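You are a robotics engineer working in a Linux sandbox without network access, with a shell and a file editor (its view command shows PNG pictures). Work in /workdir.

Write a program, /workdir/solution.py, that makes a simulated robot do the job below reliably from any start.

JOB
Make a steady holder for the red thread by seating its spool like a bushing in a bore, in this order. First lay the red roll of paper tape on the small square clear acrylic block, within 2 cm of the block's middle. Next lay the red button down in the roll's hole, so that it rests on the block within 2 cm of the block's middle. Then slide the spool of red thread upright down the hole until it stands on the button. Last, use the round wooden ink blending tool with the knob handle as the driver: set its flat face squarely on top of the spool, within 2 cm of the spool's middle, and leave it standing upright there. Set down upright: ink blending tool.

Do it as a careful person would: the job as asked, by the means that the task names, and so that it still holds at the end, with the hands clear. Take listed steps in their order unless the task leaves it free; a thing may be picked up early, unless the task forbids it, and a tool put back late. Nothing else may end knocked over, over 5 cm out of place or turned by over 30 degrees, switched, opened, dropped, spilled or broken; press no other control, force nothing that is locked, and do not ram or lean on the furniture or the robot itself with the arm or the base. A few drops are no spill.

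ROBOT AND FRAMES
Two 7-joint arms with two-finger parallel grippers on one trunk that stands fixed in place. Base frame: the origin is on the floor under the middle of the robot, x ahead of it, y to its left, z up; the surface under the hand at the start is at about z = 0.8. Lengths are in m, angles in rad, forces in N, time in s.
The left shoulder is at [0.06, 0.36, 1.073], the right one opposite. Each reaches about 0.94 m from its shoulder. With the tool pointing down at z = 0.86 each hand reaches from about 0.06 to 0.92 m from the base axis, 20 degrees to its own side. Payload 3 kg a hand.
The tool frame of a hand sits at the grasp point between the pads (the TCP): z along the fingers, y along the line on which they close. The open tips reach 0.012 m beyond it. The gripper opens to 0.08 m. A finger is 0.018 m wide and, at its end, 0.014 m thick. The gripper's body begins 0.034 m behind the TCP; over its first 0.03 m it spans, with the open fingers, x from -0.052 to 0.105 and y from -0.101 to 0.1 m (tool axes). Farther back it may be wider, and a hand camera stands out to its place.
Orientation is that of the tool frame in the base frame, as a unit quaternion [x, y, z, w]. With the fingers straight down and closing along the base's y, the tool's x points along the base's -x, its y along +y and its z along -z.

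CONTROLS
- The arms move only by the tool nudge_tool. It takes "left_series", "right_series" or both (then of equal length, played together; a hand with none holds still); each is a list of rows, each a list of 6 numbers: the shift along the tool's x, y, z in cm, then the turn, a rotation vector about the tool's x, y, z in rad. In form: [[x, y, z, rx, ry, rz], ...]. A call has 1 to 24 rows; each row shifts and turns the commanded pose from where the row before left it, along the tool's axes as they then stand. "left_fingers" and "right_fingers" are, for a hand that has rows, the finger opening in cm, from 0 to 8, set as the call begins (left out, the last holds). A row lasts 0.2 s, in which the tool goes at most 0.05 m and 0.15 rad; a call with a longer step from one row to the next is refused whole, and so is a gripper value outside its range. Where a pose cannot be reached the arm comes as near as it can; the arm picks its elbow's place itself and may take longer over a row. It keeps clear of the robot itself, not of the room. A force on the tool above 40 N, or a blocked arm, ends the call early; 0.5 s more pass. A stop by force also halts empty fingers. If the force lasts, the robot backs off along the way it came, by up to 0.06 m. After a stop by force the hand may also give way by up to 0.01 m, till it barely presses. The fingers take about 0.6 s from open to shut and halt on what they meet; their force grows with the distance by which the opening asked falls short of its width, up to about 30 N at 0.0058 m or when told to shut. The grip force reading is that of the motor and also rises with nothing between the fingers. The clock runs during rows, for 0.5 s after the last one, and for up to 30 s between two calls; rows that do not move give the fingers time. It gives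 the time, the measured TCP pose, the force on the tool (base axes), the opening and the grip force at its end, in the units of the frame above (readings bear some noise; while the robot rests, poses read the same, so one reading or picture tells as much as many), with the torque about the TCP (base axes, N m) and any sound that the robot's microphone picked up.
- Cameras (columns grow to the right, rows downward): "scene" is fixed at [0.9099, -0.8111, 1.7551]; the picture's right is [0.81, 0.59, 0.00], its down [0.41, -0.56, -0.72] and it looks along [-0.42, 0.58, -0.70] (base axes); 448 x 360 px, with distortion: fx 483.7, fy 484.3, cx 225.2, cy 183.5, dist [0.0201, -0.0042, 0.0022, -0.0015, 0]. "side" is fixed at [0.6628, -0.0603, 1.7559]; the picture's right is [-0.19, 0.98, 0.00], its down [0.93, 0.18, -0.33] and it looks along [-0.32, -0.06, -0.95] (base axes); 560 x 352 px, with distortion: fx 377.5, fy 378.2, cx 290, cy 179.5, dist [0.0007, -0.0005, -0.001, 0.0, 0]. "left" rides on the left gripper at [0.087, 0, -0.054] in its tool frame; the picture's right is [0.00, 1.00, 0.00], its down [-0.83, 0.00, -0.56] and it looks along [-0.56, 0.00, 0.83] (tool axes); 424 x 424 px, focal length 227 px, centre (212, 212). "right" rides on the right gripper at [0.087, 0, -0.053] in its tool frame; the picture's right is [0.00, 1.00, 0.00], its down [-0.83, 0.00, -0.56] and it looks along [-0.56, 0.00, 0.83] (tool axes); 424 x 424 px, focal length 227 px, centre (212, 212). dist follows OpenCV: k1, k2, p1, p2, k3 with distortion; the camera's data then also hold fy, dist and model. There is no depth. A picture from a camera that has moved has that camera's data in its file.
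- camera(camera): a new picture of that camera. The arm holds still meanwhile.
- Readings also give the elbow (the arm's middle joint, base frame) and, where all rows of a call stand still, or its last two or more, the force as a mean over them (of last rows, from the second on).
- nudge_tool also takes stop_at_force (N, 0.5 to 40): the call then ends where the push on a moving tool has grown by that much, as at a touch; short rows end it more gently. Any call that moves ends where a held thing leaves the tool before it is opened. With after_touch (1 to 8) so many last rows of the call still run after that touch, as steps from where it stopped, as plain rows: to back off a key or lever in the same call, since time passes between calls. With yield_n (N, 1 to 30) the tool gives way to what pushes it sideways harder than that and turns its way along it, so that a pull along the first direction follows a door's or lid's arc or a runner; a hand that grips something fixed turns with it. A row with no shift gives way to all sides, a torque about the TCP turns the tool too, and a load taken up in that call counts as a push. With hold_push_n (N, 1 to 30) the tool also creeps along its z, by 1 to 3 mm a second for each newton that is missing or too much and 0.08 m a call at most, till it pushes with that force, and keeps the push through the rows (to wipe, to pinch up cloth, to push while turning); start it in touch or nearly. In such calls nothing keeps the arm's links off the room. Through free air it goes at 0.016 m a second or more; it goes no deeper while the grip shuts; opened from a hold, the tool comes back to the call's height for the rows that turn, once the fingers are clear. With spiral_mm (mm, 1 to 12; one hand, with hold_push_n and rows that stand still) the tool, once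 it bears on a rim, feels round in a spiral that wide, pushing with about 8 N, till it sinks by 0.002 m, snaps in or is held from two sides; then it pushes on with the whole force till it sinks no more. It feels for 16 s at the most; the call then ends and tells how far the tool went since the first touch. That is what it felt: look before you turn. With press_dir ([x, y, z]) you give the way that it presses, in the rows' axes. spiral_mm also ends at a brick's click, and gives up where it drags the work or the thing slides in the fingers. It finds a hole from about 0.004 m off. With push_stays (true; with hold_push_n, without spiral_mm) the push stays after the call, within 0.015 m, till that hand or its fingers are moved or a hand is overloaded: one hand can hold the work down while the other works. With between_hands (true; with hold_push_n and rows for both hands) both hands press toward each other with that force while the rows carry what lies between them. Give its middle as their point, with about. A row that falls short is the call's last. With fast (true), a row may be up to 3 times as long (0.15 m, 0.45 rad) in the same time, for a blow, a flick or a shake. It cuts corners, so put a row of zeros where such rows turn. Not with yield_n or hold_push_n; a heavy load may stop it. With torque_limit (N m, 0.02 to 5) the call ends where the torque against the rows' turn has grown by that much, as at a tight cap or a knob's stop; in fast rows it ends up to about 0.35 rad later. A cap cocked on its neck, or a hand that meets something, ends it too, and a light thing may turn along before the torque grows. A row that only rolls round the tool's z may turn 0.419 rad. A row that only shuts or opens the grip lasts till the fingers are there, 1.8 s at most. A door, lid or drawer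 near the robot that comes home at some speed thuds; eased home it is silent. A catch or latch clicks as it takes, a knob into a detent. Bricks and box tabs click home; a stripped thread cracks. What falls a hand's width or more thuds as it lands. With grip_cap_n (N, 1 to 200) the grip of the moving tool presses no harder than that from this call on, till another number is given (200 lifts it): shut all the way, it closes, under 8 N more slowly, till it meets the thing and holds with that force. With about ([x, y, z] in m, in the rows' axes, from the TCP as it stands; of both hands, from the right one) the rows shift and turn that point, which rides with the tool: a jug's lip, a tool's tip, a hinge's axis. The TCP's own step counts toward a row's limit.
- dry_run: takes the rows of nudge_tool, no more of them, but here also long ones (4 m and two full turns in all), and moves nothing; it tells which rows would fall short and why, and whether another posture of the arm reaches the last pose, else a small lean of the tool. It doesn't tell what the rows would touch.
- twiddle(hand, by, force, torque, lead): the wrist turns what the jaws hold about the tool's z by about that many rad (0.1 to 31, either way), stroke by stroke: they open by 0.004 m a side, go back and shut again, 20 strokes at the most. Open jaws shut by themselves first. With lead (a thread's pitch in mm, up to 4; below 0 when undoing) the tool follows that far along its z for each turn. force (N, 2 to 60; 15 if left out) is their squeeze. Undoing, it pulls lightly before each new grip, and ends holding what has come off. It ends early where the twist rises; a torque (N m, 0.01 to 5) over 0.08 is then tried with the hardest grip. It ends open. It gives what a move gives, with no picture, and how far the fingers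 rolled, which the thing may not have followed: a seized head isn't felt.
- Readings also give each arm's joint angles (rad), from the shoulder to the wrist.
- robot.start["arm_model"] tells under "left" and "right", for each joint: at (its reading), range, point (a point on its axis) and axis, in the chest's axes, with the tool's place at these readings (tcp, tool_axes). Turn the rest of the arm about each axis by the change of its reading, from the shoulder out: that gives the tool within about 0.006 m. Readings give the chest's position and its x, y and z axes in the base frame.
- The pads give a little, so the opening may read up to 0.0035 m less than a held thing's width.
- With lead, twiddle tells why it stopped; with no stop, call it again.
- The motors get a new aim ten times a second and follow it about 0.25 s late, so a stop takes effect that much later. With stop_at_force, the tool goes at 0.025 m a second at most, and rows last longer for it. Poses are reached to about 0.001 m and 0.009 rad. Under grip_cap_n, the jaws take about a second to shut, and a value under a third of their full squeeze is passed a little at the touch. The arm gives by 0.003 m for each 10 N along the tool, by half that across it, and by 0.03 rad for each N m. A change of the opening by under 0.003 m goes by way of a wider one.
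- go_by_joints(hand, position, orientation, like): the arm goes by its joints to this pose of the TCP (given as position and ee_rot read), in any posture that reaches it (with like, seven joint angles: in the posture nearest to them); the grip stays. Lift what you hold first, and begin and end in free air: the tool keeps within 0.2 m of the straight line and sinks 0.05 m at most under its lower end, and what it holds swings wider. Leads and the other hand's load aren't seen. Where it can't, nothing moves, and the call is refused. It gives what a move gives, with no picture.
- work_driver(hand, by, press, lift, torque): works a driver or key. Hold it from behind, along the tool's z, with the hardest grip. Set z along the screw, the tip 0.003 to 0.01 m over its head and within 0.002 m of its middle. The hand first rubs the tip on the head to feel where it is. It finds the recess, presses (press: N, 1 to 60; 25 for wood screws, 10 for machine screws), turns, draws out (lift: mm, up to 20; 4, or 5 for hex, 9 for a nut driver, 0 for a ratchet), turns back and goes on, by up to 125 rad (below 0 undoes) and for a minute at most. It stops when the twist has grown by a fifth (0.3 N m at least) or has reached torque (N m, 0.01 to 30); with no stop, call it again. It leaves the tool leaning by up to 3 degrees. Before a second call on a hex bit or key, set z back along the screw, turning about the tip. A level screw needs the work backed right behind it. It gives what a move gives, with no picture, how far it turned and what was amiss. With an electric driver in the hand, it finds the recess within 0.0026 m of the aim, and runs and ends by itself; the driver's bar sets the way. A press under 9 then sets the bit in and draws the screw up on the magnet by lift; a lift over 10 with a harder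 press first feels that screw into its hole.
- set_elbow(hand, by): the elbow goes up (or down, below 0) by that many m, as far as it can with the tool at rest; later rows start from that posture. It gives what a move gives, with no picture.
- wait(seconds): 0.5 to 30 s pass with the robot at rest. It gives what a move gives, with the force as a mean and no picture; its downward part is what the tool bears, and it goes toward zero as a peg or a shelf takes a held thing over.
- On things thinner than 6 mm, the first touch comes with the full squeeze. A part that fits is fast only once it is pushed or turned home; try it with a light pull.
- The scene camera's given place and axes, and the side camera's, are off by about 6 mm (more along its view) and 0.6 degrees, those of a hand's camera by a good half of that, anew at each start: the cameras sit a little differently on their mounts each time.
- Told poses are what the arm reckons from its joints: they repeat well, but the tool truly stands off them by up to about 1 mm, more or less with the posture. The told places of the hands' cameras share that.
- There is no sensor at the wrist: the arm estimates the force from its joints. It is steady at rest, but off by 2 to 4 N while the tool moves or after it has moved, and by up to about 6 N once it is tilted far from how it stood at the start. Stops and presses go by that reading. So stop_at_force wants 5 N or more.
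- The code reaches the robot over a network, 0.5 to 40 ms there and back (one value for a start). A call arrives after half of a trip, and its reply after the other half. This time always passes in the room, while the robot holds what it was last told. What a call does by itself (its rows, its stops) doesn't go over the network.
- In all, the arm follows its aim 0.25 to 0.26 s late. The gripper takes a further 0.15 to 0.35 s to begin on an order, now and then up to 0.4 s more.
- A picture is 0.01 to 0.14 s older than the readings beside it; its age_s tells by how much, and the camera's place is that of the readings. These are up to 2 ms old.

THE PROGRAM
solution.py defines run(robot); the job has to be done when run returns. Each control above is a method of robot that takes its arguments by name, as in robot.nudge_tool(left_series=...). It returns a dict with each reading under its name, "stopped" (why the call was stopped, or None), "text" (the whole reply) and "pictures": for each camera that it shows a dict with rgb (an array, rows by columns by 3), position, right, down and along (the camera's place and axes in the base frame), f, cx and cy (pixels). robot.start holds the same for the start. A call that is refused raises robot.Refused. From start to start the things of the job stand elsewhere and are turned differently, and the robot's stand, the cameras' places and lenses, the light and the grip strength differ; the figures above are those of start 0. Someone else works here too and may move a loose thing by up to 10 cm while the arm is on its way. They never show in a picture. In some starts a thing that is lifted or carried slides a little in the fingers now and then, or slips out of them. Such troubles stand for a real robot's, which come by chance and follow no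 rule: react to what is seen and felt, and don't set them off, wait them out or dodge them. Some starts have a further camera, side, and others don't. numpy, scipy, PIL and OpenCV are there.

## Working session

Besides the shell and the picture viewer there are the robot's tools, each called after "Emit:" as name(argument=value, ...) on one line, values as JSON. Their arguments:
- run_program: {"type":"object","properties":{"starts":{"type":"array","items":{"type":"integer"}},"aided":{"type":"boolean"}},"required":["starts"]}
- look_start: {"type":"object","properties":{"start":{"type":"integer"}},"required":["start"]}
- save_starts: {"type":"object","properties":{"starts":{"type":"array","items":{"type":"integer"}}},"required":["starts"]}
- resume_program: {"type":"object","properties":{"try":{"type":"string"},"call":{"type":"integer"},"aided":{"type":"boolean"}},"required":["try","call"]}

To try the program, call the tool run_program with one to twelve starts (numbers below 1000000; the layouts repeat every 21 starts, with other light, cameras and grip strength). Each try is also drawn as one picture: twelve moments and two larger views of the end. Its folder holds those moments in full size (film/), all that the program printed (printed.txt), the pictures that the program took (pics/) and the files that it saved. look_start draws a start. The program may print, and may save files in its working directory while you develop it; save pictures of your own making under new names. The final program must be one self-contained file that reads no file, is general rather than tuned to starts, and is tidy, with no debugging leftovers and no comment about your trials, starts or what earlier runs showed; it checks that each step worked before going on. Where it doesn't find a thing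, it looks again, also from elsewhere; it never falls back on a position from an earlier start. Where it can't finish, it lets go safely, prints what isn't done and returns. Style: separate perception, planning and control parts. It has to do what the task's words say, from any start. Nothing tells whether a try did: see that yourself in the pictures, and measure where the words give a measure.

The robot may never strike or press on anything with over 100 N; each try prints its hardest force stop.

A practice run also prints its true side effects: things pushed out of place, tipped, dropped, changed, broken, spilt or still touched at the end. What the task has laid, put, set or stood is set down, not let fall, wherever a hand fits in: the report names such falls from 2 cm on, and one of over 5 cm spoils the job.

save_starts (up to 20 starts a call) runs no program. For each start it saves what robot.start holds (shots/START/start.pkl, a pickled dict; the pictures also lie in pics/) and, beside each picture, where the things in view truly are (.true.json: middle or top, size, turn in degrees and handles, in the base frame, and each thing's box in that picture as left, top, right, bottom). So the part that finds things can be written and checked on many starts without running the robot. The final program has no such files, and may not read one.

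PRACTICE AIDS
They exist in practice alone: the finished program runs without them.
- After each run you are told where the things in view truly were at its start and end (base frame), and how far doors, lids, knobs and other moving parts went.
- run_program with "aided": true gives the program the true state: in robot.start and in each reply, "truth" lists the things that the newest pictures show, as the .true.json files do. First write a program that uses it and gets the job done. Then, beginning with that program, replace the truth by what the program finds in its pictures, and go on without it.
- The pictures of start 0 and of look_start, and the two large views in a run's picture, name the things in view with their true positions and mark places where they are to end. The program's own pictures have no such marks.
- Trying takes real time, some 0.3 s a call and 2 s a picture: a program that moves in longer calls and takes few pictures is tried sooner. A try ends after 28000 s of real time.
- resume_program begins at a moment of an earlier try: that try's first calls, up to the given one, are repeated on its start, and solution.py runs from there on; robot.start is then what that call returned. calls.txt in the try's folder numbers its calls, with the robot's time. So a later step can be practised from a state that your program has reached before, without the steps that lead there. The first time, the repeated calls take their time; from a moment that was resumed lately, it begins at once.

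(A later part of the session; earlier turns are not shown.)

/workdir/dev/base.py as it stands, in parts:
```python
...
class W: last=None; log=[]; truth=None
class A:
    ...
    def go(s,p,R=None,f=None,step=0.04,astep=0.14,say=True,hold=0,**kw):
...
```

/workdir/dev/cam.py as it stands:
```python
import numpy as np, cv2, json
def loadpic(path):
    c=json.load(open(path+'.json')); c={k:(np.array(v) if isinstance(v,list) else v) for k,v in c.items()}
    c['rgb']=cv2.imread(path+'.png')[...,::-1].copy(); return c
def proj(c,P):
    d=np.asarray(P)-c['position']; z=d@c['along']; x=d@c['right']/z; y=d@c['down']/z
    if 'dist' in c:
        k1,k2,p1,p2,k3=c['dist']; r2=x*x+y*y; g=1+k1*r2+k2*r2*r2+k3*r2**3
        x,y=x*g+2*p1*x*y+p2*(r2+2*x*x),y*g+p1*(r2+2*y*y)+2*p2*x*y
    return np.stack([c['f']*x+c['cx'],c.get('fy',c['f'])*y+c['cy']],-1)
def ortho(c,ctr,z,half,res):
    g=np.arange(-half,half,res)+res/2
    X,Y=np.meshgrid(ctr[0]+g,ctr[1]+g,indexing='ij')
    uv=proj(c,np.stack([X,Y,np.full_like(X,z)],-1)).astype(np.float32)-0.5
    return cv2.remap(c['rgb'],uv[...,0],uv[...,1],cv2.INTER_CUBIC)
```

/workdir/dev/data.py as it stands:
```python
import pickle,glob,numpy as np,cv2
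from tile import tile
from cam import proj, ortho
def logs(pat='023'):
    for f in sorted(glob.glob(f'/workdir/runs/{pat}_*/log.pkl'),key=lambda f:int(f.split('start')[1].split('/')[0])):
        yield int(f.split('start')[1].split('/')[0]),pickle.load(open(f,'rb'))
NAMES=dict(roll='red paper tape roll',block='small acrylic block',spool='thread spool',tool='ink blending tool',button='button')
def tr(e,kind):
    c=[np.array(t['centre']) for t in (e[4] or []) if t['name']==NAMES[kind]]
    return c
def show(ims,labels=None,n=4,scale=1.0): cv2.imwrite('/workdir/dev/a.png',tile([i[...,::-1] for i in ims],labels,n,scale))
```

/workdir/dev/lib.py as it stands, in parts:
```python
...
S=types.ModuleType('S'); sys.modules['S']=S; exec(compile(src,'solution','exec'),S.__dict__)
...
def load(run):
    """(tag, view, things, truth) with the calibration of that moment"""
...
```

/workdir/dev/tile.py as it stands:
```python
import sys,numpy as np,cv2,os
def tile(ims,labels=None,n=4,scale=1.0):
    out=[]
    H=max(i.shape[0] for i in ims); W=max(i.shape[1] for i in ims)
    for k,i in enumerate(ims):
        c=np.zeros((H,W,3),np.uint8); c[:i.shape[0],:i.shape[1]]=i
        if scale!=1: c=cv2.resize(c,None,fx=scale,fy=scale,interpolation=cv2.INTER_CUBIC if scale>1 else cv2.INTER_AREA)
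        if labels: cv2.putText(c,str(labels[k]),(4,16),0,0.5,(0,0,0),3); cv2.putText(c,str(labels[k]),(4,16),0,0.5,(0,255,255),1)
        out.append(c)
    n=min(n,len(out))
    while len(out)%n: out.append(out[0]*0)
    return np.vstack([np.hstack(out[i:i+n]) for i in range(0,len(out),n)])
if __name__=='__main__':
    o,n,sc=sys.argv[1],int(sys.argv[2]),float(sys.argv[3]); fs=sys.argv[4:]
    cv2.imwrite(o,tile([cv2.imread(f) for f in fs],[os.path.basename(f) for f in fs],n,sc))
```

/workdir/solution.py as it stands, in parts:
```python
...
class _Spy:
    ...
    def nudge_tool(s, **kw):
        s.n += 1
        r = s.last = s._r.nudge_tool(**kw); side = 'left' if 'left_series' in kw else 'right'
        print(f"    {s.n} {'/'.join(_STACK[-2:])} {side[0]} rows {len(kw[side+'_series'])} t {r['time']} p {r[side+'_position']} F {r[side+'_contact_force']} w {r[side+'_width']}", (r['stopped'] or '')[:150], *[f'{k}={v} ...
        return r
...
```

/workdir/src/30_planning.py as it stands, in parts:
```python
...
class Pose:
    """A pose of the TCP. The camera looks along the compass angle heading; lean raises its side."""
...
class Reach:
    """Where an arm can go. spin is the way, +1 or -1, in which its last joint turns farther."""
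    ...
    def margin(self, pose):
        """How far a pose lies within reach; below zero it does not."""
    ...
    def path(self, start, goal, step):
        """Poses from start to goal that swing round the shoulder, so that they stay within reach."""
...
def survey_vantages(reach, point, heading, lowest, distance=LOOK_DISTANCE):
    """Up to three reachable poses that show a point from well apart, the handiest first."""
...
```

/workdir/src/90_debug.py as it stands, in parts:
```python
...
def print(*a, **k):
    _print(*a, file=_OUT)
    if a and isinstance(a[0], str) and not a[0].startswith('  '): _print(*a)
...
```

View /workdir/start0/pics/000_side.png

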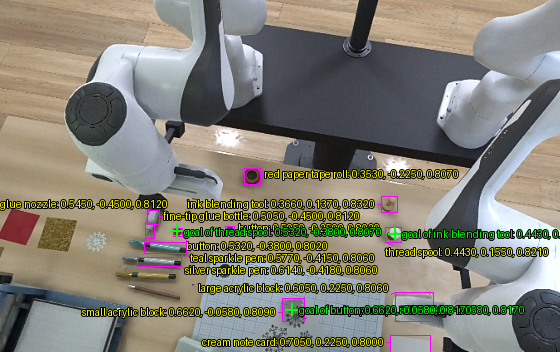

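```bash
cd /workdir; cat dev/e14.py; echo ----; cat runs/016_start0/printed.txt | cut -c1-330 | head -40; echo ----; cat runs/017_start0/printed.txt | cut -c1-330 | head -30; sed -n 120,130p runs/030_start1/calls.txt | cut -c1-200
```

```text
def run(robot):
    R=A(robot,'right'); R0=down(0.3); S=['spool','roll']
    J=Ins(R,[0,0,0.0126],[0.6603,-0.0595,0.8715]); J.R0=R0
    R.go(*J.pose(0,0.004,0),step=0.005,say=False); J.bias[2]=0.004; J.rep('over')
    for F in (8,16,24,32,35): J.step(F,0)
    for d in (0.026,0.034,0.042):
        z=J.bias[2]; k=d/0.017
        R.go(*J.pose(J.bias[0]*(1+k*0.7),z-d,0,J.bias[1]*(1+k*0.7)),step=0.05,say=False); J.rep(f'stroke {d}'); print(W.last['stopped'])
        R.pic('s',show=S)
        import re
        if float(re.search(r'at (\d+) N',W.last['stopped'] or 'at 0 N').group(1))>80: break
        J.bias[2]=J.foot()[2]; J.bias[:2]=0
        R.go(*J.pose(0,J.bias[2],0),step=0.005,say=False)
        for F in (16,28,34): J.step(F,0,dmax=0.007)
    R.sync()
    R.go(R.p+[0,0,0.03],R0); R.pic('end',show=S)
    dump()
----
## over s,t,h [-0.5  0.1  4.6] tilt -0.1 F [-1.  -1.5  0.2] T [ 0.1  -0.06]  [('roll', [0.66, -0.06, 0.822], 0), ('block', [0.662, -0.059, 0.809], 0), ('spool', [0.66, -0.06, 0.85], 2)]
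##  F8 a0 s,t,h [-1.   0.1  0.5] tilt -0.1 F [-1.2 -2.1  1.1] T [ 0.16 -0.13]  [('roll', [0.66, -0.06, 0.822], 0), ('block', [0.662, -0.059, 0.809], 0), ('spool', [0.66, -0.06, 0.85], 2)]
##  F16 a0 s,t,h [-0.3  0.2 -0.4] tilt 0.4 F [-2.2 -1.2  7.5] T [ 0.15 -0.06]  [('roll', [0.66, -0.06, 0.821], 0), ('block', [0.662, -0.059, 0.809], 0), ('spool', [0.659, -0.06, 0.85], 1)]
##  F24 a0 s,t,h [-0.8  0.1 -0.7] tilt 0.5 F [-0.2 -0.2 12.9] T [ 0.16 -0.03]  [('roll', [0.66, -0.06, 0.821], 0), ('block', [0.662, -0.058, 0.809], 0), ('spool', [0.66, -0.06, 0.85], 1)]
##  F32 a0 s,t,h [-0.8 -0.1 -0.9] tilt 0.7 F [ 0.3 -0.4 18.8] T [ 0.19 -0.06]  [('roll', [0.66, -0.06, 0.821], 0), ('block', [0.662, -0.058, 0.809], 0), ('spool', [0.66, -0.06, 0.849], 1)]
##  F35 a0 s,t,h [-1.1 -0.2 -0.8] tilt 0.8 F [ 1.  -0.5 23.7] T [ 0.23 -0.08]  [('roll', [0.66, -0.059, 0.821], 0), ('block', [0.662, -0.058, 0.809], 1), ('spool', [0.66, -0.059, 0.849], 1)]
## stroke 0.026 s,t,h [-2.8  0.4 -0.3] tilt 0.8 F [-0.3 -2.   4.7] T [ 0.23 -0.15] stopped in row 1 (right hand): the force on the to [('roll', [0.66, -0.059, 0.822], 0), ('block', [0.662, -0.058, 0.809], 0), ('spool', [0.66, -0.059, 0.85], 1)]
stopped in row 1 (right hand): the force on the tool passed its limit at 42 N (the readings are from after the stop); the commanded pose is now the measured one
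pic s [('roll', [0.66, -0.059, 0.822], 0), ('spool', [0.66, -0.059, 0.85], 1)]
##  F16 a0 s,t,h [-0.9 -0.5 -0.5] tilt 0.7 F [-1.3 -1.  11.6] T [ 0.14 -0.08]  [('roll', [0.659, -0.062, 0.821], 0), ('block', [0.662, -0.058, 0.809], 0), ('spool', [0.659, -0.062, 0.85], 1)]
##  F28 a0 s,t,h [-1.5 -0.4 -0.8] tilt 0.8 F [ 1.8 -1.4 23.8] T [ 0.16 -0.25]  [('roll', [0.66, -0.062, 0.821], 0), ('block', [0.662, -0.058, 0.809], 1), ('spool', [0.66, -0.062, 0.849], 1)]
##  F34 a0 s,t,h [-1.6 -0.3 -0.9] tilt 1.2 F [ 0.9 -1.6 31.1] T [ 0.14 -0.29]  [('roll', [0.66, -0.062, 0.821], 1), ('block', [0.662, -0.058, 0.809], 1), ('spool', [0.66, -0.062, 0.849], 1)]
## stroke 0.034 s,t,h [-3.   0.4 -0.2] tilt 1.1 F [-0.5 -1.8  6.4] T [ 0.22 -0.14] stopped in row 1 (right hand): the force on the to [('roll', [0.66, -0.062, 0.822], 0), ('block', [0.662, -0.058, 0.809], 0), ('spool', [0.66, -0.062, 0.85], 1)]
stopped in row 1 (right hand): the force on the tool passed its limit at 40 N (the readings are from after the stop); the commanded pose is now the measured one
pic s [('roll', [0.66, -0.062, 0.822], 0), ('spool', [0.66, -0.062, 0.85], 1)]
##  F16 a0 s,t,h [-0.8 -0.2 -0.5] tilt 0.5 F [-1.9 -0.6 13.5] T [ 0.09 -0.1 ]  [('roll', [0.658, -0.062, 0.821], 0), ('block', [0.662, -0.058, 0.809], 0), ('spool', [0.658, -0.062, 0.85], 1)]
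##  F28 a0 s,t,h [-1.1 -0.3 -0.7] tilt 0.7 F [ 1.3 -0.2 25.7] T [ 0.12 -0.2 ]  [('roll', [0.658, -0.062, 0.821], 0), ('block', [0.662, -0.058, 0.809], 1), ('spool', [0.658, -0.062, 0.849], 1)]
##  F34 a0 s,t,h [-1.3 -0.3 -0.8] tilt 0.8 F [ 2.1  0.1 32.2] T [ 0.25 -0.18]  [('roll', [0.659, -0.062, 0.821], 0), ('block', [0.662, -0.058, 0.809], 1), ('spool', [0.658, -0.062, 0.849], 1)]
## stroke 0.042 s,t,h [-3.   0.4 -0.2] tilt 0.7 F [ 0.5 -1.8  7.8] T [ 0.17 -0.05] stopped in row 1 (right hand): the force on the to [('roll', [0.659, -0.062, 0.822], 0), ('block', [0.662, -0.058, 0.809], 0), ('spool', [0.659, -0.062, 0.85], 0)]
stopped in row 1 (right hand): the force on the tool passed its limit at 42 N (the readings are from after the stop); the commanded pose is now the measured one
pic s [('roll', [0.659, -0.062, 0.822], 0), ('spool', [0.659, -0.062, 0.85], 0)]
##  F16 a0 s,t,h [-1.1 -0.2 -0.6] tilt 0.6 F [ 0.1 -1.1 14.2] T [ 0.18 -0.04]  [('roll', [0.657, -0.062, 0.821], 0), ('block', [0.662, -0.058, 0.809], 1), ('spool', [0.657, -0.062, 0.849], 1)]
##  F28 a0 s,t,h [-1.4 -0.3 -0.7] tilt 0.8 F [ 2.3 -0.6 25.9] T [ 0.21 -0.1 ]  [('roll', [0.657, -0.062, 0.821], 0), ('block', [0.662, -0.058, 0.809], 1), ('spool', [0.657, -0.062, 0.849], 1)]
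##  F34 a0 s,t,h [-1.6 -0.5 -0.8] tilt 0.9 F [ 3.  -0.7 32.4] T [ 0.24 -0.11]  [('roll', [0.657, -0.061, 0.821], 0), ('block', [0.662, -0.057, 0.809], 1), ('spool', [0.657, -0.061, 0.849], 1)]
go t 89.1 p [ 0.658 -0.06   0.896] err [ -3.5  -1.4 -17.3] [0.0025 0.0105 0.0009] F [0.3, 1.3, 0.6] w 0.0 0.0 stop 
pic end [('roll', [0.655, -0.062, 0.822], 0), ('spool', [0.655, -0.062, 0.85], 0)]
----
v 0.03 peak 44.0 p [ 0.6634 -0.0587  0.8838] [('roll', [0.661, -0.059, 0.822], 0), ('spool', [0.661, -0.059, 0.85], 1)]
pic v0.03 [('roll', [0.659, -0.054, 0.822], 0), ('spool', [0.659, -0.054, 0.85], 0)]
v 0.05 peak 47.0 p [ 0.6606 -0.0535  0.8839] [('roll', [0.661, -0.053, 0.822], 0), ('spool', [0.661, -0.053, 0.85], 1)]
pic v0.05 [('roll', [0.662, -0.053, 0.822], 0), ('spool', [0.662, -0.053, 0.85], 0)]
v 0.07 peak 47.0 p [ 0.6658 -0.052   0.8837] [('roll', [0.663, -0.052, 0.822], 0), ('spool', [0.663, -0.052, 0.85], 0)]
pic v0.07 [('roll', [0.663, -0.052, 0.822], 0), ('spool', [0.663, -0.052, 0.85], 0)]
v 0.09 peak 48.0 p [ 0.6642 -0.0495  0.8841] [('roll', [0.664, -0.051, 0.822], 0), ('spool', [0.664, -0.051, 0.85], 0)]
pic v0.09 [('roll', [0.665, -0.051, 0.822], 0), ('spool', [0.665, -0.051, 0.85], 0)]
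v 0.11 peak 46.0 p [ 0.6683 -0.0496  0.8838] [('roll', [0.666, -0.05, 0.822], 0), ('spool', [0.666, -0.05, 0.85], 0)]
pic v0.11 [('roll', [0.666, -0.05, 0.822], 0), ('spool', [0.666, -0.05, 0.85], 0)]
v 0.13 peak 40.0 p [ 0.6654 -0.0507  0.8836] [('roll', [0.666, -0.05, 0.822], 0), ('spool', [0.666, -0.05, 0.85], 0)]
pic v0.13 [('roll', [0.666, -0.05, 0.822], 0), ('spool', [0.666, -0.05, 0.85], 0)]
v 0.15 peak 40.0 p [ 0.6661 -0.0498  0.8839] [('roll', [0.667, -0.05, 0.822], 0), ('spool', [0.667, -0.05, 0.85], 0)]
pic v0.15 [('roll', [0.666, -0.05, 0.822], 0), ('spool', [0.666, -0.05, 0.85], 0)]
v 0.18 peak 46.0 p [ 0.6706 -0.049   0.8839] [('roll', [0.669, -0.049, 0.822], 0), ('spool', [0.668, -0.049, 0.85], 0)]
pic v0.18 [('roll', [0.668, -0.049, 0.822], 0), ('spool', [0.668, -0.049, 0.85], 0)]
v 0.21 peak 48.0 p [ 0.6711 -0.0476  0.8838] [('roll', [0.67, -0.048, 0.822], 0), ('spool', [0.67, -0.048, 0.85], 0)]
pic v0.21 [('roll', [0.67, -0.048, 0.822], 0), ('spool', [0.67, -0.048, 0.85], 0)]
120 235.5 s nudge_tool
121 236.8 s nudge_tool
122 238.4 s nudge_tool
123 238.5 s camera
124 242.1 s nudge_tool
125 242.1 s camera
126 247.8 s nudge_tool
127 247.8 s camera
128 251.4 s nudge_tool
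129 251.4 s camera
130 255.4 s nudge_tool
```

```bash
cd /workdir; for i in 16 17 18 19 20; do echo "== e$i"; cat dev/e$i.py | cut -c1-260; done
```

```text
== e16
def run(robot):
    R=A(robot,'right'); R0=down(0.3); S=['spool','roll']
    def touch(xy,z,tag):
        R.go([xy[0],xy[1],z+0.0126+0.004],R0,say=False,step=0.02); out=[]
        for d in (0.001,0.003,0.005):
            R.go([xy[0],xy[1],z+0.0126-d],R0,step=0.0015,say=False,hold=1); out.append((round(R.p[2],4),W.last['right_contact_force'][2]))
        print('##',tag,out); R.go([xy[0],xy[1],z+0.0126+0.006],R0,say=False,step=0.002)
    c=np.array([0.660,-0.060]); m=np.array([0.60,-0.10])
    touch(c,0.8715,'spool on rim')
    R.grip(4.5); R.go([*c,0.872],step=0.01,say=False); R.grip(0); R.go([*c,0.91],step=0.01,say=False)
    R.go([*m,0.91],say=False); R.go([*m,0.85],say=False); R.go([*m,0.840],step=0.002,stop_at_force=5); R.sync(); R.grip(4.5); R.go([*m,0.9],say=False); R.grip(0); R.pic('x',show=S)
    sp=truth('thread spool')[0]
    touch(sp[:2],sp[2]+0.0215,'spool on mat')
    R.go([*m,0.9],say=False); m2=m+[0.0,0.035]; R.go([*m2,0.9],say=False); touch(m2,sp[2]-0.0215,'mat'); R.go([*m2,0.9],say=False)
    R.go([*c,0.9],say=False); R.pic('y',show=S); c=truth('red paper tape roll')[0][:2]
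    touch(c+[0.008,0],0.829,'roll')
    R.pic('z',show=S)
    for hd in (14,32):
        Rh=down(np.radians(hd)); y=Rh.apply([0,1,0])[:2]
        for dep in (0.0015,0.004,0.009):
            c=truth('red paper tape roll')[0][:2]; q=c+y*0.015
            R.go([*q,0.85],Rh,f=1.7,say=False,hold=2); R.go([*q,0.829+0.0126-dep],Rh,step=0.003,say=False)
            R.grip(0,grip_cap_n=10); w1=W.last['right_width']; R.grip(0,grip_cap_n=200)
            print('## wall',hd,dep,R.p,w1,W.last['right_width']); R.pic('w',show=S); R.grip(1.7); R.go([*q,0.85],Rh,say=False); R.pic('u',show=S)
    dump()
== e17
def yaws(): return [(x['name'].split()[-1],x['yaw']) for x in W.last['truth'] if x['name'].split()[-1] in ('roll','spool')]
def run(robot):
    R=A(robot,'right'); b=np.array([0,0,0.0296]); foot=R.p+R.R.apply(b); hole=np.array([foot[0]-0.001,foot[1],0.829])
    for k in (10,7,13,4,16,1):
        R.go(hole+[0,0,0.0296+0.006],down(0.3+np.radians(k)),say=False,step=0.005)
        I=Ins(R,b,hole); I.R0=down(0.3+np.radians(k)); a=0.2
        R.go(*I.pose(0,0.006,a),step=0.005,astep=0.06,say=False)
        R.go(*I.pose(0.0,0.001,a),step=0.001,say=False); I.bias[2]=0.001
        for F,aa in ((6,a),(8,0.1),(8,0.03),(8,0),(16,0),(26,0),(30,0)):
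            I.step(F,aa,tag=f'k{k}')
            if I.foot()[2]<-0.003: break
        print(yaws()); R.pic(f'k{k}')
        if I.foot()[2]<-0.003:
            for F in (10,15,20,20): I.step(F,0)
            R.pic('in'); break
        for F in (15,3,0): I.step(F,0,dmax=0.008)
        hole[:2]=(R.p+R.R.apply(b))[:2]
        R.go(R.cp+[0,0,0.006],say=False,step=0.002); I.rep('up')
    dump()
== e18
def yaws(): return [(x['name'].split()[-1],x['centre'],x['yaw'],x['tilt']) for x in W.last['truth'] if x['name'].split()[-1] in ('roll','spool')]
def run(robot):
    R=A(robot,'right'); R0=down(0.3); S=['spool','roll']
    c=np.array([0.6600,-0.0597]); zt=0.8841; k=np.array([-0.2,0.0])
    for it in range(7):
        R.go([*c,zt+0.003],R0,f=0,say=False,hold=3); R.go(R.cp+np.r_[c,zt+0.002]-R.p,say=False); base=R.cp.copy(); base[2]=zt; out=[]
        ds=(0.001,0.003,0.006,0.010,0.014,0.018)
        for d in ds:
            R.go(base+np.r_[k*d,-d],R0,step=0.002,say=False); out.append((*((R.p[:2]-c)*1000).round(1).tolist(),round(float(R.p[2]-0.88)*1000,1),W.last['right_contact_force']))
            if W.last['stopped']: break
        print('##',it,yaws()); print('\n'.join(map(str,out)))
        if R.p[2]<0.881: R.pic('in'); break
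        R.go(base+[0,0,0.003],R0,step=0.003,say=False); R.pic('seat'); print('   after',yaws())
        c=np.array(truth('thread spool')[0][:2])*0.5+c*0.5 if np.abs(truth('thread spool')[0][:2]-c).max()>0.0007 else c
        R.grip(4,n=2); R.go([*c,0.875],R0,step=0.005,say=False); R.go(R.cp+np.r_[c,0.875]-R.p,say=False); R.grip(0,grip_cap_n=10,n=3)
        p=R.cp.copy(); R.go(p+[0,0,0.002],say=False); R.go(p+[0,0,0.002],down(0.3+np.radians(3)),say=False); R.go(p-[0,0,0.0005],say=False); print('   turned',(R.p[:2]-c).round(4),yaws())
        R.grip(4,n=2,grip_cap_n=200); R.go([*c,zt+0.004],R0,say=False)
    dump()
== e19
def yaws(): return [(x['name'].split()[-1],x['centre'],x['yaw'],x['tilt']) for x in W.last['truth'] if x['name'].split()[-1] in ('roll','spool')]
def run(robot):
    R=A(robot,'right'); L=A(robot,'left'); D=lambda d:down(np.radians(d))
    L.go([0.45,0.5,1.1],down(),say=False)
    at=lambda c,z:np.array([c[0],c[1],z])
    sp=truth('thread spool')[0]; R.go(at(sp,0.93),D(136-180+90),f=4.5,say=False); R.go(R.cp,D(136),say=False); R.pic('s'); sp=truth('thread spool')[0]
    R.go(at(sp,0.93),say=False); R.go(at(sp,0.848),step=0.02,say=False); R.grip(0); R.go(at(sp,0.9),say=False)
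    y=np.array([np.cos(np.radians(104)),np.sin(np.radians(104)),0]); roll=np.array([0.353,-0.225,0.807])
    R.go(at(roll+0.06*y,0.9),D(104),say=False); R.pic('r'); roll=truth('red paper tape roll')[0]
    q=roll+y*0.0365
    R.go(at(q,0.9),say=False); R.go(at(q,0.8485),step=0.01,say=False); R.settle(at(q,0.848),n=1); R.grip(4.5,n=2); R.go(at(q,0.9),say=False); R.pic('set'); print(yaws())
    def squeeze(c,hd,op,tag):
        R.go(at(c,0.9),D(hd),f=op,say=False); R.go(at(c,0.818),step=0.02,say=False); R.go(R.cp+at(c,0.815)-R.p,say=False); R.go(R.cp+at(c,0.8133)-R.p,say=False); out=[]
        for cap in (4,6,8,10,12,15,18,21,24,27,200):
            W.last=robot.nudge_tool(right_series=[[0]*6]*4,right_fingers=0,grip_cap_n=cap); out.append((round(W.last['right_width']*1000,1),W.last['right_finger_force']))
        print('##',tag,R.p,yaws(),out); R.pic(tag); R.grip(op,n=2); R.go(at(c,0.9),say=False)
    squeeze(roll+y*0.014,14,8,'pair flat')
    sp=np.array([x['centre'] for x in W.last['truth'] if x['name']=='thread spool'][0]); roll=np.array([x['centre'] for x in W.last['truth'] if x['name']=='red paper tape roll'][0])
    R.go(at(sp,0.9),D(104),f=4.5,say=False); R.go(at(sp,0.848),step=0.02,say=False); R.grip(0); R.go(at(sp+y*0.002,0.849),D(113),say=False); R.go(at(sp+y*0.002,0.848),say=False); R.grip(4.5,n=2); R.go(at(sp,0.9),say=False)
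    squeeze(roll+y*0.014,14,8,'pair vertex')
    sp=np.array([x['centre'] for x in W.last['truth'] if x['name']=='thread spool'][0]); roll=np.array([x['centre'] for x in W.last['truth'] if x['name']=='red paper tape roll'][0])
    R.go(at(sp,0.9),D(104),f=4.5,say=False); R.go(at(sp,0.848),step=0.02,say=False); R.grip(0); R.go(at(sp+y*0.002,0.852),say=False); R.go(at(sp+y*0.05,0.852),say=False); R.go(at(sp+y*0.05,0.848),say=False); R.grip(4.5,n=2); R.go(at(sp+y*0.05,0.9),say=False)
    squeeze(roll,14,5.5,'roll')
    squeeze(sp+y*0.05,14,4.5,'spool vertex')
    squeeze(sp+y*0.05,23,4.5,'spool flat')
    dump()
== e20
def yaws(): return [(x['name'].split()[-1],x['centre'],x['yaw'],x['tilt']) for x in W.last['truth'] if x['name'].split()[-1] in ('roll',)]
def run(robot):
    R=A(robot,'right'); D=lambda d,l=0:down(np.radians(d),l)
    at=lambda c,z:np.array([c[0],c[1],z])
    roll=np.array([0.353,-0.225,0.807])
    R.go(at(roll,0.9),D(14),f=2,say=False); R.pic('r')
    for hd,sg,dep in ((14,1,0.002),(14,-1,0.002),(14+36,1,0.002),(14,1,0.0035),(32,1,0.001)):
        roll=truth('red paper tape roll')[0]
        Rh=D(hd,0.62); y=Rh.apply([0,1,0]); low=Rh.apply([-0.0088,0,0.0126]); mid=low.copy()
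        xh=Rh.apply([1,0,0]); xh[2]=0; xh/=np.linalg.norm(xh)
        q=at(roll,0.815-dep)+y*sg*0.0167-low+xh*dep*0.35
        R.go(q+[0,0,0.02],Rh,f=1.6,say=False); R.go(q+[0,0,0.005],step=0.01,say=False); R.go(R.cp+q+[0,0,0.003]-R.p,say=False); R.go(R.cp+q-R.p,say=False); out=[]
        for cap in (4,6,8,10,12,15,18,21,24,200):
            W.last=robot.nudge_tool(right_series=[[0]*6]*4,right_fingers=0,grip_cap_n=cap); out.append((round(W.last['right_width']*1000,1),W.last['right_finger_force']))
        print('##',hd,sg,dep,((R.p-q)*1000).round(1),yaws(),out); R.pic('w'); R.grip(1.6,n=2); R.go(q+[0,0,0.02],say=False); R.pic('u')
    R.grip(0,n=4); R.grip(0,grip_cap_n=4,n=3)
    dump()
```

```bash
cd /workdir; grep -n "passed its limit" runs/030_start5/debug.txt | cut -c1-250; n=$(grep -n "passed its limit" runs/030_start5/debug.txt | head -1 | cut -d: -f1); sed -n "$((n-16)),$((n+22))p" runs/030_start5/debug.txt | cut -c1-220; cat dev/lib.py
```

```text
212:    121 grasp/set_opening r rows 1 t 239.4 p [0.4303, -0.1559, 0.8187] F [2.3, 2.8, 2.4] w 0.0178 stopped in row 1 (right hand): the force on the tool passed its limit at 40 N (the readings are from after the stop); the commanded pose is now the 
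  > leads_in [red button[429.9, -155.9, 800.0]s0.86, red button[594.3, -72.4, 829.0]s0.54, red button[628.6, -45.4, 800.0]s0.53, red button[636.8, -62.3, 800.0]s0.50] 
  > whereabouts red button[429.9, -155.9, 800.0]s0.86 
  > plan_transfer right pose[429.9, -155.9, 813.8]h1.29l0.00 pose[614.3, -58.8, 842.1]h2.07l0.00 
    111 fetch/measure r rows 20 t 225.4 p [0.4297, -0.1552, 0.8912] F [0.1, 2.2, 0.9] w 0.0797 
    112 pic 37
    113 fetch/measure r rows 15 t 228.9 p [0.4298, -0.1557, 0.891] F [0.0, 2.2, 1.0] w 0.0797 
    114 pic 38
  > triangulate red button[429.9, -156.3, 800.0]s0.97 
  > measure [red button[429.9, -156.3, 800.0]s0.97, [view, view]] 
  > plan_transfer right pose[429.9, -156.3, 813.8]h1.29l0.00 pose[614.3, -58.8, 842.1]h2.07l0.00 
    115 fetch/grasp r rows 15 t 232.8 p [0.4294, -0.1554, 0.8909] F [0.4, 1.4, 1.1] w 0.0365 
    116 fetch/grasp r rows 5 t 234.4 p [0.4301, -0.1553, 0.8269] F [0.1, 2.2, 1.1] w 0.0365 
    117 grasp/settle r rows 4 t 235.7 p [0.4301, -0.1565, 0.8266] F [-0.2, 1.8, 0.9] w 0.0365 
    118 pic 39
    119 grasp/lower r rows 3 t 236.9 p [0.4297, -0.1565, 0.818] F [0.7, 1.7, 0.5] w 0.0365 
    120 grasp/lower r rows 5 t 238.4 p [0.4302, -0.1564, 0.8139] F [0.5, 1.2, 1.1] w 0.0365 
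    121 grasp/set_opening r rows 1 t 239.4 p [0.4303, -0.1559, 0.8187] F [2.3, 2.8, 2.4] w 0.0178 stopped in row 1 (right hand): the force on the tool passed its limit at 40 N (the readings are from after the stop); the 
  > grasp True 
  > fetch [right, pose[614.3, -58.8, 842.1]h2.07l0.00] 
    122 lay_button/aim_at r rows 23 t 244.6 p [0.5859, -0.0053, 0.8503] F [-0.2, 0.9, 0.4] w 0.0178 
    123 pic 40
      TRUE btn [ 0.428 -0.156  0.802] 0
  > aim_at tape roll[614.1, -58.8, 813.3]s0.89 
    124 lay_button/bring r rows 10 t 247.2 p [0.614, -0.0576, 0.8446] F [-0.3, 1.8, 0.4] w 0.0178 
    125 bring/settle r rows 4 t 248.5 p [0.6143, -0.0587, 0.8445] F [-0.6, 2.2, 0.2] w 0.0178 
    126 bring/settle r rows 4 t 249.8 p [0.6143, -0.0587, 0.8444] F [-0.6, 2.3, 0.1] w 0.0178 
    127 bring/settle r rows 4 t 251.2 p [0.6131, -0.058, 0.8445] F [-0.6, 2.3, 0.8] w 0.0178 
    128 bring/settle r rows 4 t 252.5 p [0.6143, -0.0586, 0.8446] F [-0.5, 2.6, 0.5] w 0.0178 
  > bring None 
    129 let_go/set_opening r rows 1 t 253.4 p [0.6143, -0.0586, 0.8446] F [-0.2, 2.5, 0.7] w 0.0367 
    130 lay_button/let_go r rows 5 t 254.9 p [0.6137, -0.0584, 0.8921] F [0.1, 1.7, -0.4] w 0.0367 
  > let_go None 
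  > lay_button None 
    131 run/check_button r rows 6 t 256.7 p [0.573, 0.0186, 0.9148] F [-0.2, 1.2, 1.3] w 0.0799 
    132 pic 41
  > button_in_hole False 
  > lose None 
  !! check_button the button does not lie flat in the roll's hole
Trying again: the button does not lie flat in the roll's hole
import glob,sys,types
src=''.join(open(f).read() for f in sorted(glob.glob('/workdir/src/[0-8]*.py')))
S=types.ModuleType('S'); sys.modules['S']=S; exec(compile(src,'solution','exec'),S.__dict__)
from data import *
from scipy.spatial.transform import Rotation as Rot
np.set_printoptions(precision=2,suppress=True,linewidth=200)
SH=dict(roll=S.ROLL,button=S.BUTTON,spool=S.SPOOL,tool=S.TOOL)
def views(log):
    cams={}; out=[]
    for e in log:
        c=e[1]
        if c not in('left','right'): out.append(None); continue
        p=np.array(e[3][c+'_position']); R=Rot.from_quat(e[3][c+'_ee_rot']).as_matrix()
        if c not in cams: cams[c]=S.Camera(e[2],p,R)
        out.append(S.View(e[2]['rgb'],cams[c],p,R,e[3][c+'_width'],[]))
    return out,cams
def overlay(v,bodies,k=3,box=None):
    im=cv2.resize(v.rgb,None,fx=k,fy=k,interpolation=cv2.INTER_CUBIC)
    lab=np.zeros(im.shape[:2],np.uint8)
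    for b in bodies:
        pal={}
        for pts,col in S.visible_bands(v,b):
            cv2.fillConvexPoly(lab,cv2.convexHull(np.round(((pts+.5)*k-.5)*16).astype(np.int32)),pal.setdefault(col,len(pal)+1),shift=4)
    e=(lab!=np.roll(lab,1,0))|(lab!=np.roll(lab,1,1)); yy,xx=np.mgrid[:e.shape[0],:e.shape[1]]
    im[e&((yy+xx)%6<3)]=(0,255,0)
    f=cv2.resize(v.free,None,fx=k,fy=k,interpolation=cv2.INTER_NEAREST); im[(f!=np.roll(f,1,0))|(f!=np.roll(f,1,1))]=(0,0,255)
    if box: im=im[box[1]*k:box[3]*k,box[0]*k:box[2]*k]
    return im
BYNAME={s.name:s for s in vars(S).values() if isinstance(s,S.Shape)}
def load(run):
    """(tag, view, things, truth) with the calibration of that moment"""
    import copy
    log=pickle.load(open(glob.glob(f'/workdir/runs/{run}*/log.pkl')[0],'rb')); out=[]
    for e in log:
        c=e[1]; p=np.array(e[3][c+'_position']); R=Rot.from_quat(e[3][c+'_ee_rot']).as_matrix()
        cam=S.Camera(e[2],p,R); cam.error=e[5]['error'][c]; cam.calibrated=e[5]['cal'][c]
        if 'told' in e[5]: cam.told_place,cam.told_axes=e[5]['told'][c]
        mk=lambda x:S.Body(BYNAME[x[0]],x[1],x[2],x[3])
        v=S.View(e[2]['rgb'],cam,p,R,e[3][c+'_width'],[mk(x) for x in e[5]['carried'][c]])
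        out.append((e[0],v,{x[0]:mk(x) for x in e[5]['things']},e[4]))
    return out
def true(truth,kind,near=None):
    c=[t for t in truth or [] if t['name']==NAMES[kind]]
    if near is not None: c.sort(key=lambda t:S.gap(t['centre'],near))
    return (np.array(c[0]['centre']),c[0]['tilt']) if c else (None,None)
def around(v,p,h=70,k=3,bodies=()):
    c=np.round(v.project(p)).astype(int).clip(h,424-h)
    return overlay(v,bodies,k,(c[0]-h,c[1]-h,c[0]+h,c[1]+h))
```

```bash
cd /workdir; n=$(grep -n "cannot reach" runs/030_start7/debug.txt | head -1 | cut -d: -f1); sed -n "$((n-22)),$((n+6))p" runs/030_start7/debug.txt | cut -c1-200; grep -n "plan_transfer" runs/030_start7/debug.txt | cut -c1-200 | head -5
```

```text
  > search_blocks [block[861.0, 45.0, 805.0]s0.71] 
    49 set_down/bring l rows 10 t 108.2 p [0.8628, 0.0408, 0.8474] F [0.0, 1.0, 0.1] w 0.0408 
    50 bring/settle l rows 4 t 109.5 p [0.8628, 0.0408, 0.8474] F [0.2, 0.8, 0.2] w 0.0408 
    51 bring/settle l rows 4 t 110.8 p [0.863, 0.0417, 0.8473] F [0.3, 0.3, 0.5] w 0.0408 
    52 bring/settle l rows 4 t 112.1 p [0.8627, 0.0407, 0.8472] F [0.5, 0.8, -0.1] w 0.0408 
    53 bring/settle l rows 4 t 113.5 p [0.8629, 0.0418, 0.8473] F [-0.1, 0.7, -0.5] w 0.0408 
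  > bring None 
    54 set_down/lower l rows 6 t 115.2 p [0.8626, 0.0416, 0.8376] F [-0.2, 1.1, 0.6] w 0.0408 
    55 set_down/settle l rows 4 t 116.5 p [0.8626, 0.0416, 0.8376] F [-0.2, 1.1, 0.3] w 0.0408 
    56 set_down/settle l rows 4 t 117.8 p [0.8626, 0.0416, 0.8376] F [-0.2, 1.2, 0.1] w 0.0408 
    57 set_down/settle l rows 4 t 119.1 p [0.8635, 0.0406, 0.8375] F [-1.6, 1.4, -0.9] w 0.0408 
    58 set_down/settle l rows 4 t 120.4 p [0.8626, 0.0416, 0.8375] F [-1.4, 0.9, -0.1] w 0.0408 
    59 set_down/lower l rows 17 t 122.2 p [0.8633, 0.0416, 0.8356] F [-1.1, 0.8, 0.4] w 0.0408 stopped in row 6 (left hand): the force on the tool changed by as much as was asked; the commanded pose n
  > set_down tape roll[863.7, 41.3, 812.0]s1.00 
    60 let_go/set_opening l rows 1 t 123.3 p [0.8632, 0.0416, 0.8355] F [-0.9, 0.9, -0.3] w 0.0558 
    61 release/let_go l rows 5 t 124.8 p [0.8628, 0.0418, 0.8901] F [0.0, 0.7, -0.2] w 0.0558 
  > let_go None 
  > release None 
  > lay_roll None 
    62 inspect/measure l rows 24 t 126.2 p [0.8591, 0.0448, 0.8931] F [1.1, 0.3, -0.9] w 0.0798 
    63 inspect/measure l rows 20 t 127.0 p [0.8584, 0.0453, 0.893] F [0.2, 0.4, -1.0] w 0.0798 
    64 inspect/measure l rows 20 t 127.8 p [0.8572, 0.0456, 0.8931] F [-0.1, 1.8, 0.3] w 0.0798 
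  !! measure the left arm cannot reach [0.848 0.061 0.908]
  !! inspect the left arm cannot reach [0.848 0.061 0.908]
  !! check_roll the left arm cannot reach [0.848 0.061 0.908]
Trying again: the left arm cannot reach [0.848 0.061 0.908]
  > put_back None 
  > recover None 
    65 lay_roll/find_block l rows 24 t 128.7 p [0.8566, 0.0458, 0.894] F [0.7, 2.0, -1.2] w 0.0798 
41:  > plan_transfer left pose[598.2, 24.7, 820.6]h-0.56l0.42 pose[863.3, 41.0, 832.6]h-3.52l0.42 
65:  > plan_transfer left pose[598.2, 24.7, 820.6]h-0.56l0.42 pose[863.3, 41.0, 832.6]h-3.52l0.42 
72:  > plan_transfer left pose[598.6, 24.5, 820.4]h-0.56l0.42 pose[863.3, 41.0, 832.6]h-3.52l0.42 
```

```bash
cd /workdir/dev; cat > t9.py <<'E'
from lib import *
R=S.Reach(np.array([0.06,0.36,1.073]),-1.0)
start=S.Pose(np.array([0.8628,0.0418,0.8901]),-3.52,0.42)
pt=np.array([0.8637,0.0413,0.827])
for p in S.survey_vantages(R,pt,-3.52,0.89):
    print(p.position*1000,p.heading,p.lean,R.margin(p))
    print('  ',[round(R.margin(q)*1000) for q in R.path(start,p,0.045)])
print(R.margin(start))
E
python3 t9.py; cat showlog.py | head -30; cat data.py; python3 - <<'E'
import pickle
d=pickle.load(open('/workdir/shots/7/start.pkl','rb'))
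print(d['arm_model']['left'])
E
```

```text
[848.11  60.99 908.2 ] -0.9011197022706903 -0.3 0.002132727380813826
   [4, -2, -9, -16, -23, -31, -38, -44, -49, -53, -56, -56, -55, -53, -48, -42, -35, -27, -17, -8, 2]
[787.5   71.59 912.  ] -3.52 0.0 0.01189563647076397
   [12, 14, 14, 12]
0.008562361565632948
import sys,pickle,cv2,glob
from tile import tile
run=sys.argv[1]; run=sorted(glob.glob('/workdir/runs/*'))[-1] if run=='last' else glob.glob(f'/workdir/runs/{run}*')[0]
log=pickle.load(open(run+'/log.pkl','rb')); n=int(sys.argv[2]); sc=float(sys.argv[3])
sel=[(i,l) for i,l in enumerate(log) if len(sys.argv)<5 or any(a==str(i) or (not a.isdigit() and a in l[0]) for a in sys.argv[4:])]
cv2.imwrite('/workdir/dev/a.png',tile([l[2]['rgb'][...,::-1] for i,l in sel],[f'{i} {l[0]}' for i,l in sel],n,sc))
import pickle,glob,numpy as np,cv2
from tile import tile
from cam import proj, ortho
def logs(pat='023'):
    for f in sorted(glob.glob(f'/workdir/runs/{pat}_*/log.pkl'),key=lambda f:int(f.split('start')[1].split('/')[0])):
        yield int(f.split('start')[1].split('/')[0]),pickle.load(open(f,'rb'))
NAMES=dict(roll='red paper tape roll',block='small acrylic block',spool='thread spool',tool='ink blending tool',button='button')
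def tr(e,kind):
    c=[np.array(t['centre']) for t in (e[4] or []) if t['name']==NAMES[kind]]
    return c
def show(ims,labels=None,n=4,scale=1.0): cv2.imwrite('/workdir/dev/a.png',tile([i[...,::-1] for i in ims],labels,n,scale))
{'at': [0.05707, -0.41033, 0.06213, 2.50751, 0.0274, 1.04336, 0.10001], 'range': [[-2.86234, 2.86234], [-1.72788, 1.72788], [-2.86234, 2.86234], [0.10472, 3.03687], [-2.86234, 2.86234], [-0.57596, 3.12414], [-3.64774, 2.07694]], 'point': [[0.06, 0.36, 0.0], [0.06, 0.36, 0.0], [-0.0659, 0.3672, 0.2898], [0.0092, 0.3578, 0.3226], [0.3805, 0.3183, 0.2008], [0.3805, 0.3183, 0.2008], [0.4682, 0.3096, 0.0938]], 'axis': [[0.0, 0.0, -1.0], [0.0571, 0.9984, 0.0], [0.3983, -0.0228, -0.917], [0.1138, 0.9932, 0.0247], [-0.86, 0.086, 0.5029], [0.1001, 0.995, 0.0011], [-0.0006, -0.001, 1.0]], 'slides': [False, False, False, False, False, False, False], 'tcp': [0.4682, 0.3097, -0.0062], 'tool_axes': [[-1.0, 0.0003, -0.0006], [0.0003, 1.0, 0.001], [0.0006, 0.001, -1.0]]}
```

```bash
cd /workdir; grep -rhoE "stopped in row [0-9]+ \((left|right) hand\): .*" runs/0[01]*/printed.txt | sed -E 's/row [0-9]+//; s/(left|right)//; s/[0-9]+ N//' | cut -c1-260 | sort | uniq -c | sort -rn | head; python3 - <<'E'
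import pickle,glob
for f in ['/workdir/runs/030_start1/log.pkl']:
    log=pickle.load(open(f,'rb'))
    print(log[20][3]['text'][:1200])
E
grep -n "lower.*stopped" -B3 -A4 runs/030_start1/debug.txt | cut -c1-230 | head -60
```

```text
      3 stopped in  ( hand): the force on the tool passed its limit at  (the readings are from after the stop); the commanded pose is now the measured one
      2 stopped in  ( hand): the force on the tool changed by as much as was asked; the commanded pose now lies on the row's line, as far along as the tool got stops so far=1, the hardest at  stopped in row 5 (right hand)=the force on the tool changed by as much as wa
      1 stopped in  ( hand): the force on the tool passed its limit at  (the readings are from after the stop); the commanded pose is now the measured one stops so far=1, the hardest at 40 N stopped in row 6 (right hand)=the force on the tool passed its limit at 40 N 
      1 stopped in  ( hand): the force on the tool passed
      1 stopped in  ( hand): the force on the tool changed by as much as was asked; the commanded pose now lies on the row's line, as far along as the tool got stops so far=1, the hardest at  stopped in row 9 (right hand)=the force on the tool changed by as much as wa
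      1 stopped in  ( hand): the force on the tool changed by as much as was asked; the commanded pose now lies on the row's line, as far along as the tool got stopped in row 7 (right hand)=the force on the tool changed by as much as was asked; the commanded pose now 
      1 stopped in  ( hand): the force on the tool changed
      1 stopped in  ( hand): the force on the to [('roll', [0.661, -0.059, 0.822], 0), ('block', [0.663, -0.058, 0.809], 0), ('spool', [0.661, -0.059, 0.85], 0)]
      1 stopped in  ( hand): the force on the to [('roll', [0.661, -0.058, 0.822], 0), ('block', [0.663, -0.058, 0.809], 0), ('spool', [0.661, -0.058, 0.85], 0)]
      1 stopped in  ( hand): the force on the to [('roll', [0.66, -0.062, 0.822], 0), ('block', [0.662, -0.058, 0.809], 0), ('spool', [0.66, -0.062, 0.85], 1)]
time: 143.4
left_position: [0.3309, 0.6199, 1.1194]
left_ee_rot: [-0.297, 0.955, 0.002, -0.001]
left_contact_force: [0.7, 0.1, -0.2]
left_mean force: [0.74, 0.39, -0.36]
left_ft_torque: [0.07, -0.11, -0.1]
left_width: 0.0794
left_finger_force: 0.1
left_joint angles: [-0.258, -0.632, -0.429, 2.491, -0.265, 1.25, 0.077]
left_elbow: [-0.0711, 0.361, 1.372]
right_position: [0.7121, -0.0596, 0.9121]
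right_ee_rot: [0.984, 0.179, 0.001, 0.003]
right_contact_force: [-2.2, -0.5, -0.2]
right_mean force: [-2.11, -0.05, -0.64]
right_ft_torque: [0.01, -0.16, 0.07]
right_width: 0.0799
right_finger_force: 0.1
right_joint angles: [0.318, 0.696, 0.147, 1.468, -0.119, 0.986, -3.004]
right_elbow: [0.3079, -0.265, 1.263]
right joints allow a turn about the tool's z of: [5.585, -0.698]
chest position: [-0.0002, -0.0, 1.073]
chest axes: [[1.0, 0.0, 0.0], [0.0, 1.0, 0.0], [0.0, 0.0, 1.0]]
100-    59 bring/settle r rows 4 t 132.3 p [0.7135, -0.0603, 0.8428] F [-0.5, -2.2, -0.3] w 0.0394 
101-    60 bring/settle r rows 4 t 133.7 p [0.7122, -0.06, 0.8427] F [-0.8, -1.0, 1.7] w 0.0394 
102-  > bring None 
103:    61 set_down/lower r rows 6 t 135.7 p [0.7127, -0.0597, 0.8323] F [-0.9, -1.5, 2.0] w 0.0394 stopped in row 6 (right hand): the force on the tool changed by as much as was asked; the commanded pose now lies on the row's lin
104-  > set_down tape roll[712.8, -60.2, 812.0]s1.00 
105-    62 let_go/set_opening r rows 1 t 136.9 p [0.7127, -0.0597, 0.8323] F [-1.3, -1.2, 1.5] w 0.0564 
106-    63 release/let_go r rows 5 t 138.4 p [0.7125, -0.0598, 0.8905] F [-2.4, -1.4, 0.7] w 0.0564 
107-  > let_go None 
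--
192-    114 set_down/settle r rows 4 t 224.6 p [0.712, -0.0604, 0.8741] F [-0.7, -1.2, -0.4] w 0.0267 
193-    115 set_down/settle r rows 4 t 226.0 p [0.712, -0.0589, 0.874] F [-1.6, -2.2, 1.7] w 0.0267 
194-    116 set_down/settle r rows 4 t 227.3 p [0.7127, -0.0597, 0.874] F [-0.6, -1.1, 2.9] w 0.0267 
195:    117 set_down/lower r rows 17 t 229.4 p [0.7127, -0.0594, 0.8698] F [-1.5, -0.6, 1.8] w 0.0267 stopped in row 7 (right hand): the force on the tool changed by as much as was asked; the commanded pose now lies on the row's l
196-  > set_down thread spool[713.2, -59.7, 828.3]s1.00 
197:    118 seat_spool/lower r rows 14 t 233.0 p [0.714, -0.0599, 0.8699] F [0.1, -2.5, 3.4] w 0.0267 stopped in row 14 (right hand): the force on the tool changed by as much as was asked; the commanded pose now lies on the row's 
198-    119 run/seat_spool r rows 4 t 234.4 p [0.7133, -0.0602, 0.8699] F [1.0, -1.5, 5.1] w 0.0267 
199-    120 let_go/set_opening r rows 1 t 235.5 p [0.7134, -0.0604, 0.8686] F [0.4, -0.1, 1.6] w 0.0429 
200-    121 release/let_go r rows 4 t 236.8 p [0.7123, -0.0601, 0.8959] F [-0.6, -0.7, -0.8] w 0.0429 
201-  > let_go None 
--
248-    147 set_down/settle r rows 4 t 283.0 p [0.7129, -0.0608, 0.9271] F [-1.3, -0.7, 1.7] w 0.0192 
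249-    148 set_down/settle r rows 4 t 284.4 p [0.7139, -0.0601, 0.9271] F [-0.8, -0.4, 2.2] w 0.0192 
250-    149 set_down/settle r rows 4 t 285.7 p [0.713, -0.0608, 0.9272] F [-1.3, -0.5, 0.5] w 0.0192 
251:    150 set_down/lower r rows 17 t 287.2 p [0.7135, -0.0607, 0.9258] F [-0.4, -2.7, 2.4] w 0.0192 stopped in row 5 (right hand): the force on the tool changed by as much as was asked; the commanded pose now lies on the row's l
252-  > set_down blending tool[713.6, -60.9, 870.1]s1.00 
253-    151 let_go/set_opening r rows 1 t 288.4 p [0.7135, -0.0608, 0.9258] F [-0.7, -2.2, 1.5] w 0.0351 
254-    152 release/let_go r rows 4 t 289.7 p [0.7133, -0.0611, 0.9604] F [-2.0, -1.8, 0.3] w 0.0351 
255-  > let_go None 
```

```bash
cd /workdir; sed -n 172,196p runs/030_start1/debug.txt | cut -c1-170; cat > dev/e22.py <<'E'
def run(robot):
    R=A(robot,'right'); R0=R.R; p0=R.p.copy()
    def hop(aim,up=0.004,n=2,dwell=3):
        rows=[]; cur=R.cp
        pts=[cur+(aim+[0,0,up]-cur)*(i+1)/n for i in range(n)]+[aim+[0,0,up*(1-(i+1)/n)] for i in range(n)]+[aim]*dwell
        for q in pts: rows.append([*map(float,R0.inv().apply(q-cur)*100),0,0,0]); cur=q
        W.last=robot.nudge_tool(right_series=rows); R.cp=aim.copy()
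    rng=np.random.default_rng(0)
    for up,n in ((0.004,2),(0.002,1),(0.008,2),(0.004,1)):
        out=[]
        for k in range(10):
            d=np.r_[rng.uniform(-0.001,0.001,2),0]
            hop(p0+d,up,n); out.append((R.p-p0-d)*1000)
        out=np.array(out); print(up,n,'mean',out.mean(0).round(2),'sd',out.std(0).round(2)); print(out.round(1).tolist())
    out=[]
    for k in range(10):
        d=np.r_[rng.uniform(-0.001,0.001,2),0]
        R.go(p0+d,R0,say=False,hold=3); a=(R.p-p0-d)*1000
        W.last=robot.wait(seconds=1.5); out.append(np.r_[a,(R.p-p0-d)*1000])
    out=np.array(out); print('plain','mean',out.mean(0).round(2),'sd',out.std(0).round(2)); print(out.round(1).tolist())
E
cat dev/base.py dev/e22.py > solution.py
```

```text
    100 grasp/settle r rows 4 t 202.6 p [0.5655, 0.1007, 0.8642] F [-0.2, -1.0, 3.9] w 0.0429 
    101 pic 28
    102 grasp/lower r rows 5 t 204.3 p [0.5657, 0.1006, 0.8468] F [-0.4, -2.6, 0.6] w 0.0429 
    103 grasp/lower r rows 5 t 205.8 p [0.5655, 0.1006, 0.8412] F [-2.0, 0.1, 2.6] w 0.0429 
    104 grasp/set_opening r rows 1 t 207.5 p [0.5655, 0.1005, 0.8411] F [-2.1, 0.2, 2.5] w 0.0267 
  > grasp True 
  > fetch [right, pose[712.7, -59.9, 870.3]h2.00l0.00] 
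    105 seat_spool/aim_at r rows 20 t 212.1 p [0.6871, -0.0053, 0.8724] F [-2.4, -1.0, 0.4] w 0.0267 
    106 pic 29
      TRUE spool [ 0.687 -0.006  0.853] 0
  HAND thread spool true-believed (tool mm) [ 0.4  0.4 -1.4] tilt 0
  > aim_at tape roll[712.6, -60.0, 813.3]s0.93 
    107 set_down/bring r rows 10 t 214.8 p [0.7116, -0.0597, 0.8852] F [-1.2, -1.5, 0.7] w 0.0267 
    108 bring/settle r rows 4 t 216.1 p [0.7123, -0.059, 0.8849] F [-1.6, -1.6, 1.7] w 0.0267 
    109 bring/settle r rows 4 t 217.5 p [0.713, -0.0599, 0.8852] F [-2.4, -0.2, 1.3] w 0.0267 
    110 bring/settle r rows 4 t 218.8 p [0.7122, -0.0604, 0.8849] F [-1.6, -0.7, 0.5] w 0.0267 
    111 bring/settle r rows 4 t 220.2 p [0.7123, -0.059, 0.8846] F [-2.2, 0.1, 0.3] w 0.0267 
  > bring None 
    112 set_down/lower r rows 6 t 221.9 p [0.7123, -0.059, 0.8741] F [-3.2, -1.3, 0.3] w 0.0267 
    113 set_down/settle r rows 4 t 223.3 p [0.7128, -0.0597, 0.8741] F [-2.9, -0.3, 0.5] w 0.0267 
    114 set_down/settle r rows 4 t 224.6 p [0.712, -0.0604, 0.8741] F [-0.7, -1.2, -0.4] w 0.0267 
    115 set_down/settle r rows 4 t 226.0 p [0.712, -0.0589, 0.874] F [-1.6, -2.2, 1.7] w 0.0267 
    116 set_down/settle r rows 4 t 227.3 p [0.7127, -0.0597, 0.874] F [-0.6, -1.1, 2.9] w 0.0267 
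    117 set_down/lower r rows 17 t 229.4 p [0.7127, -0.0594, 0.8698] F [-1.5, -0.6, 1.8] w 0.0267 stopped in row 7 (right hand): the force on the tool changed by as much 
  > set_down thread spool[713.2, -59.7, 828.3]s1.00 
```

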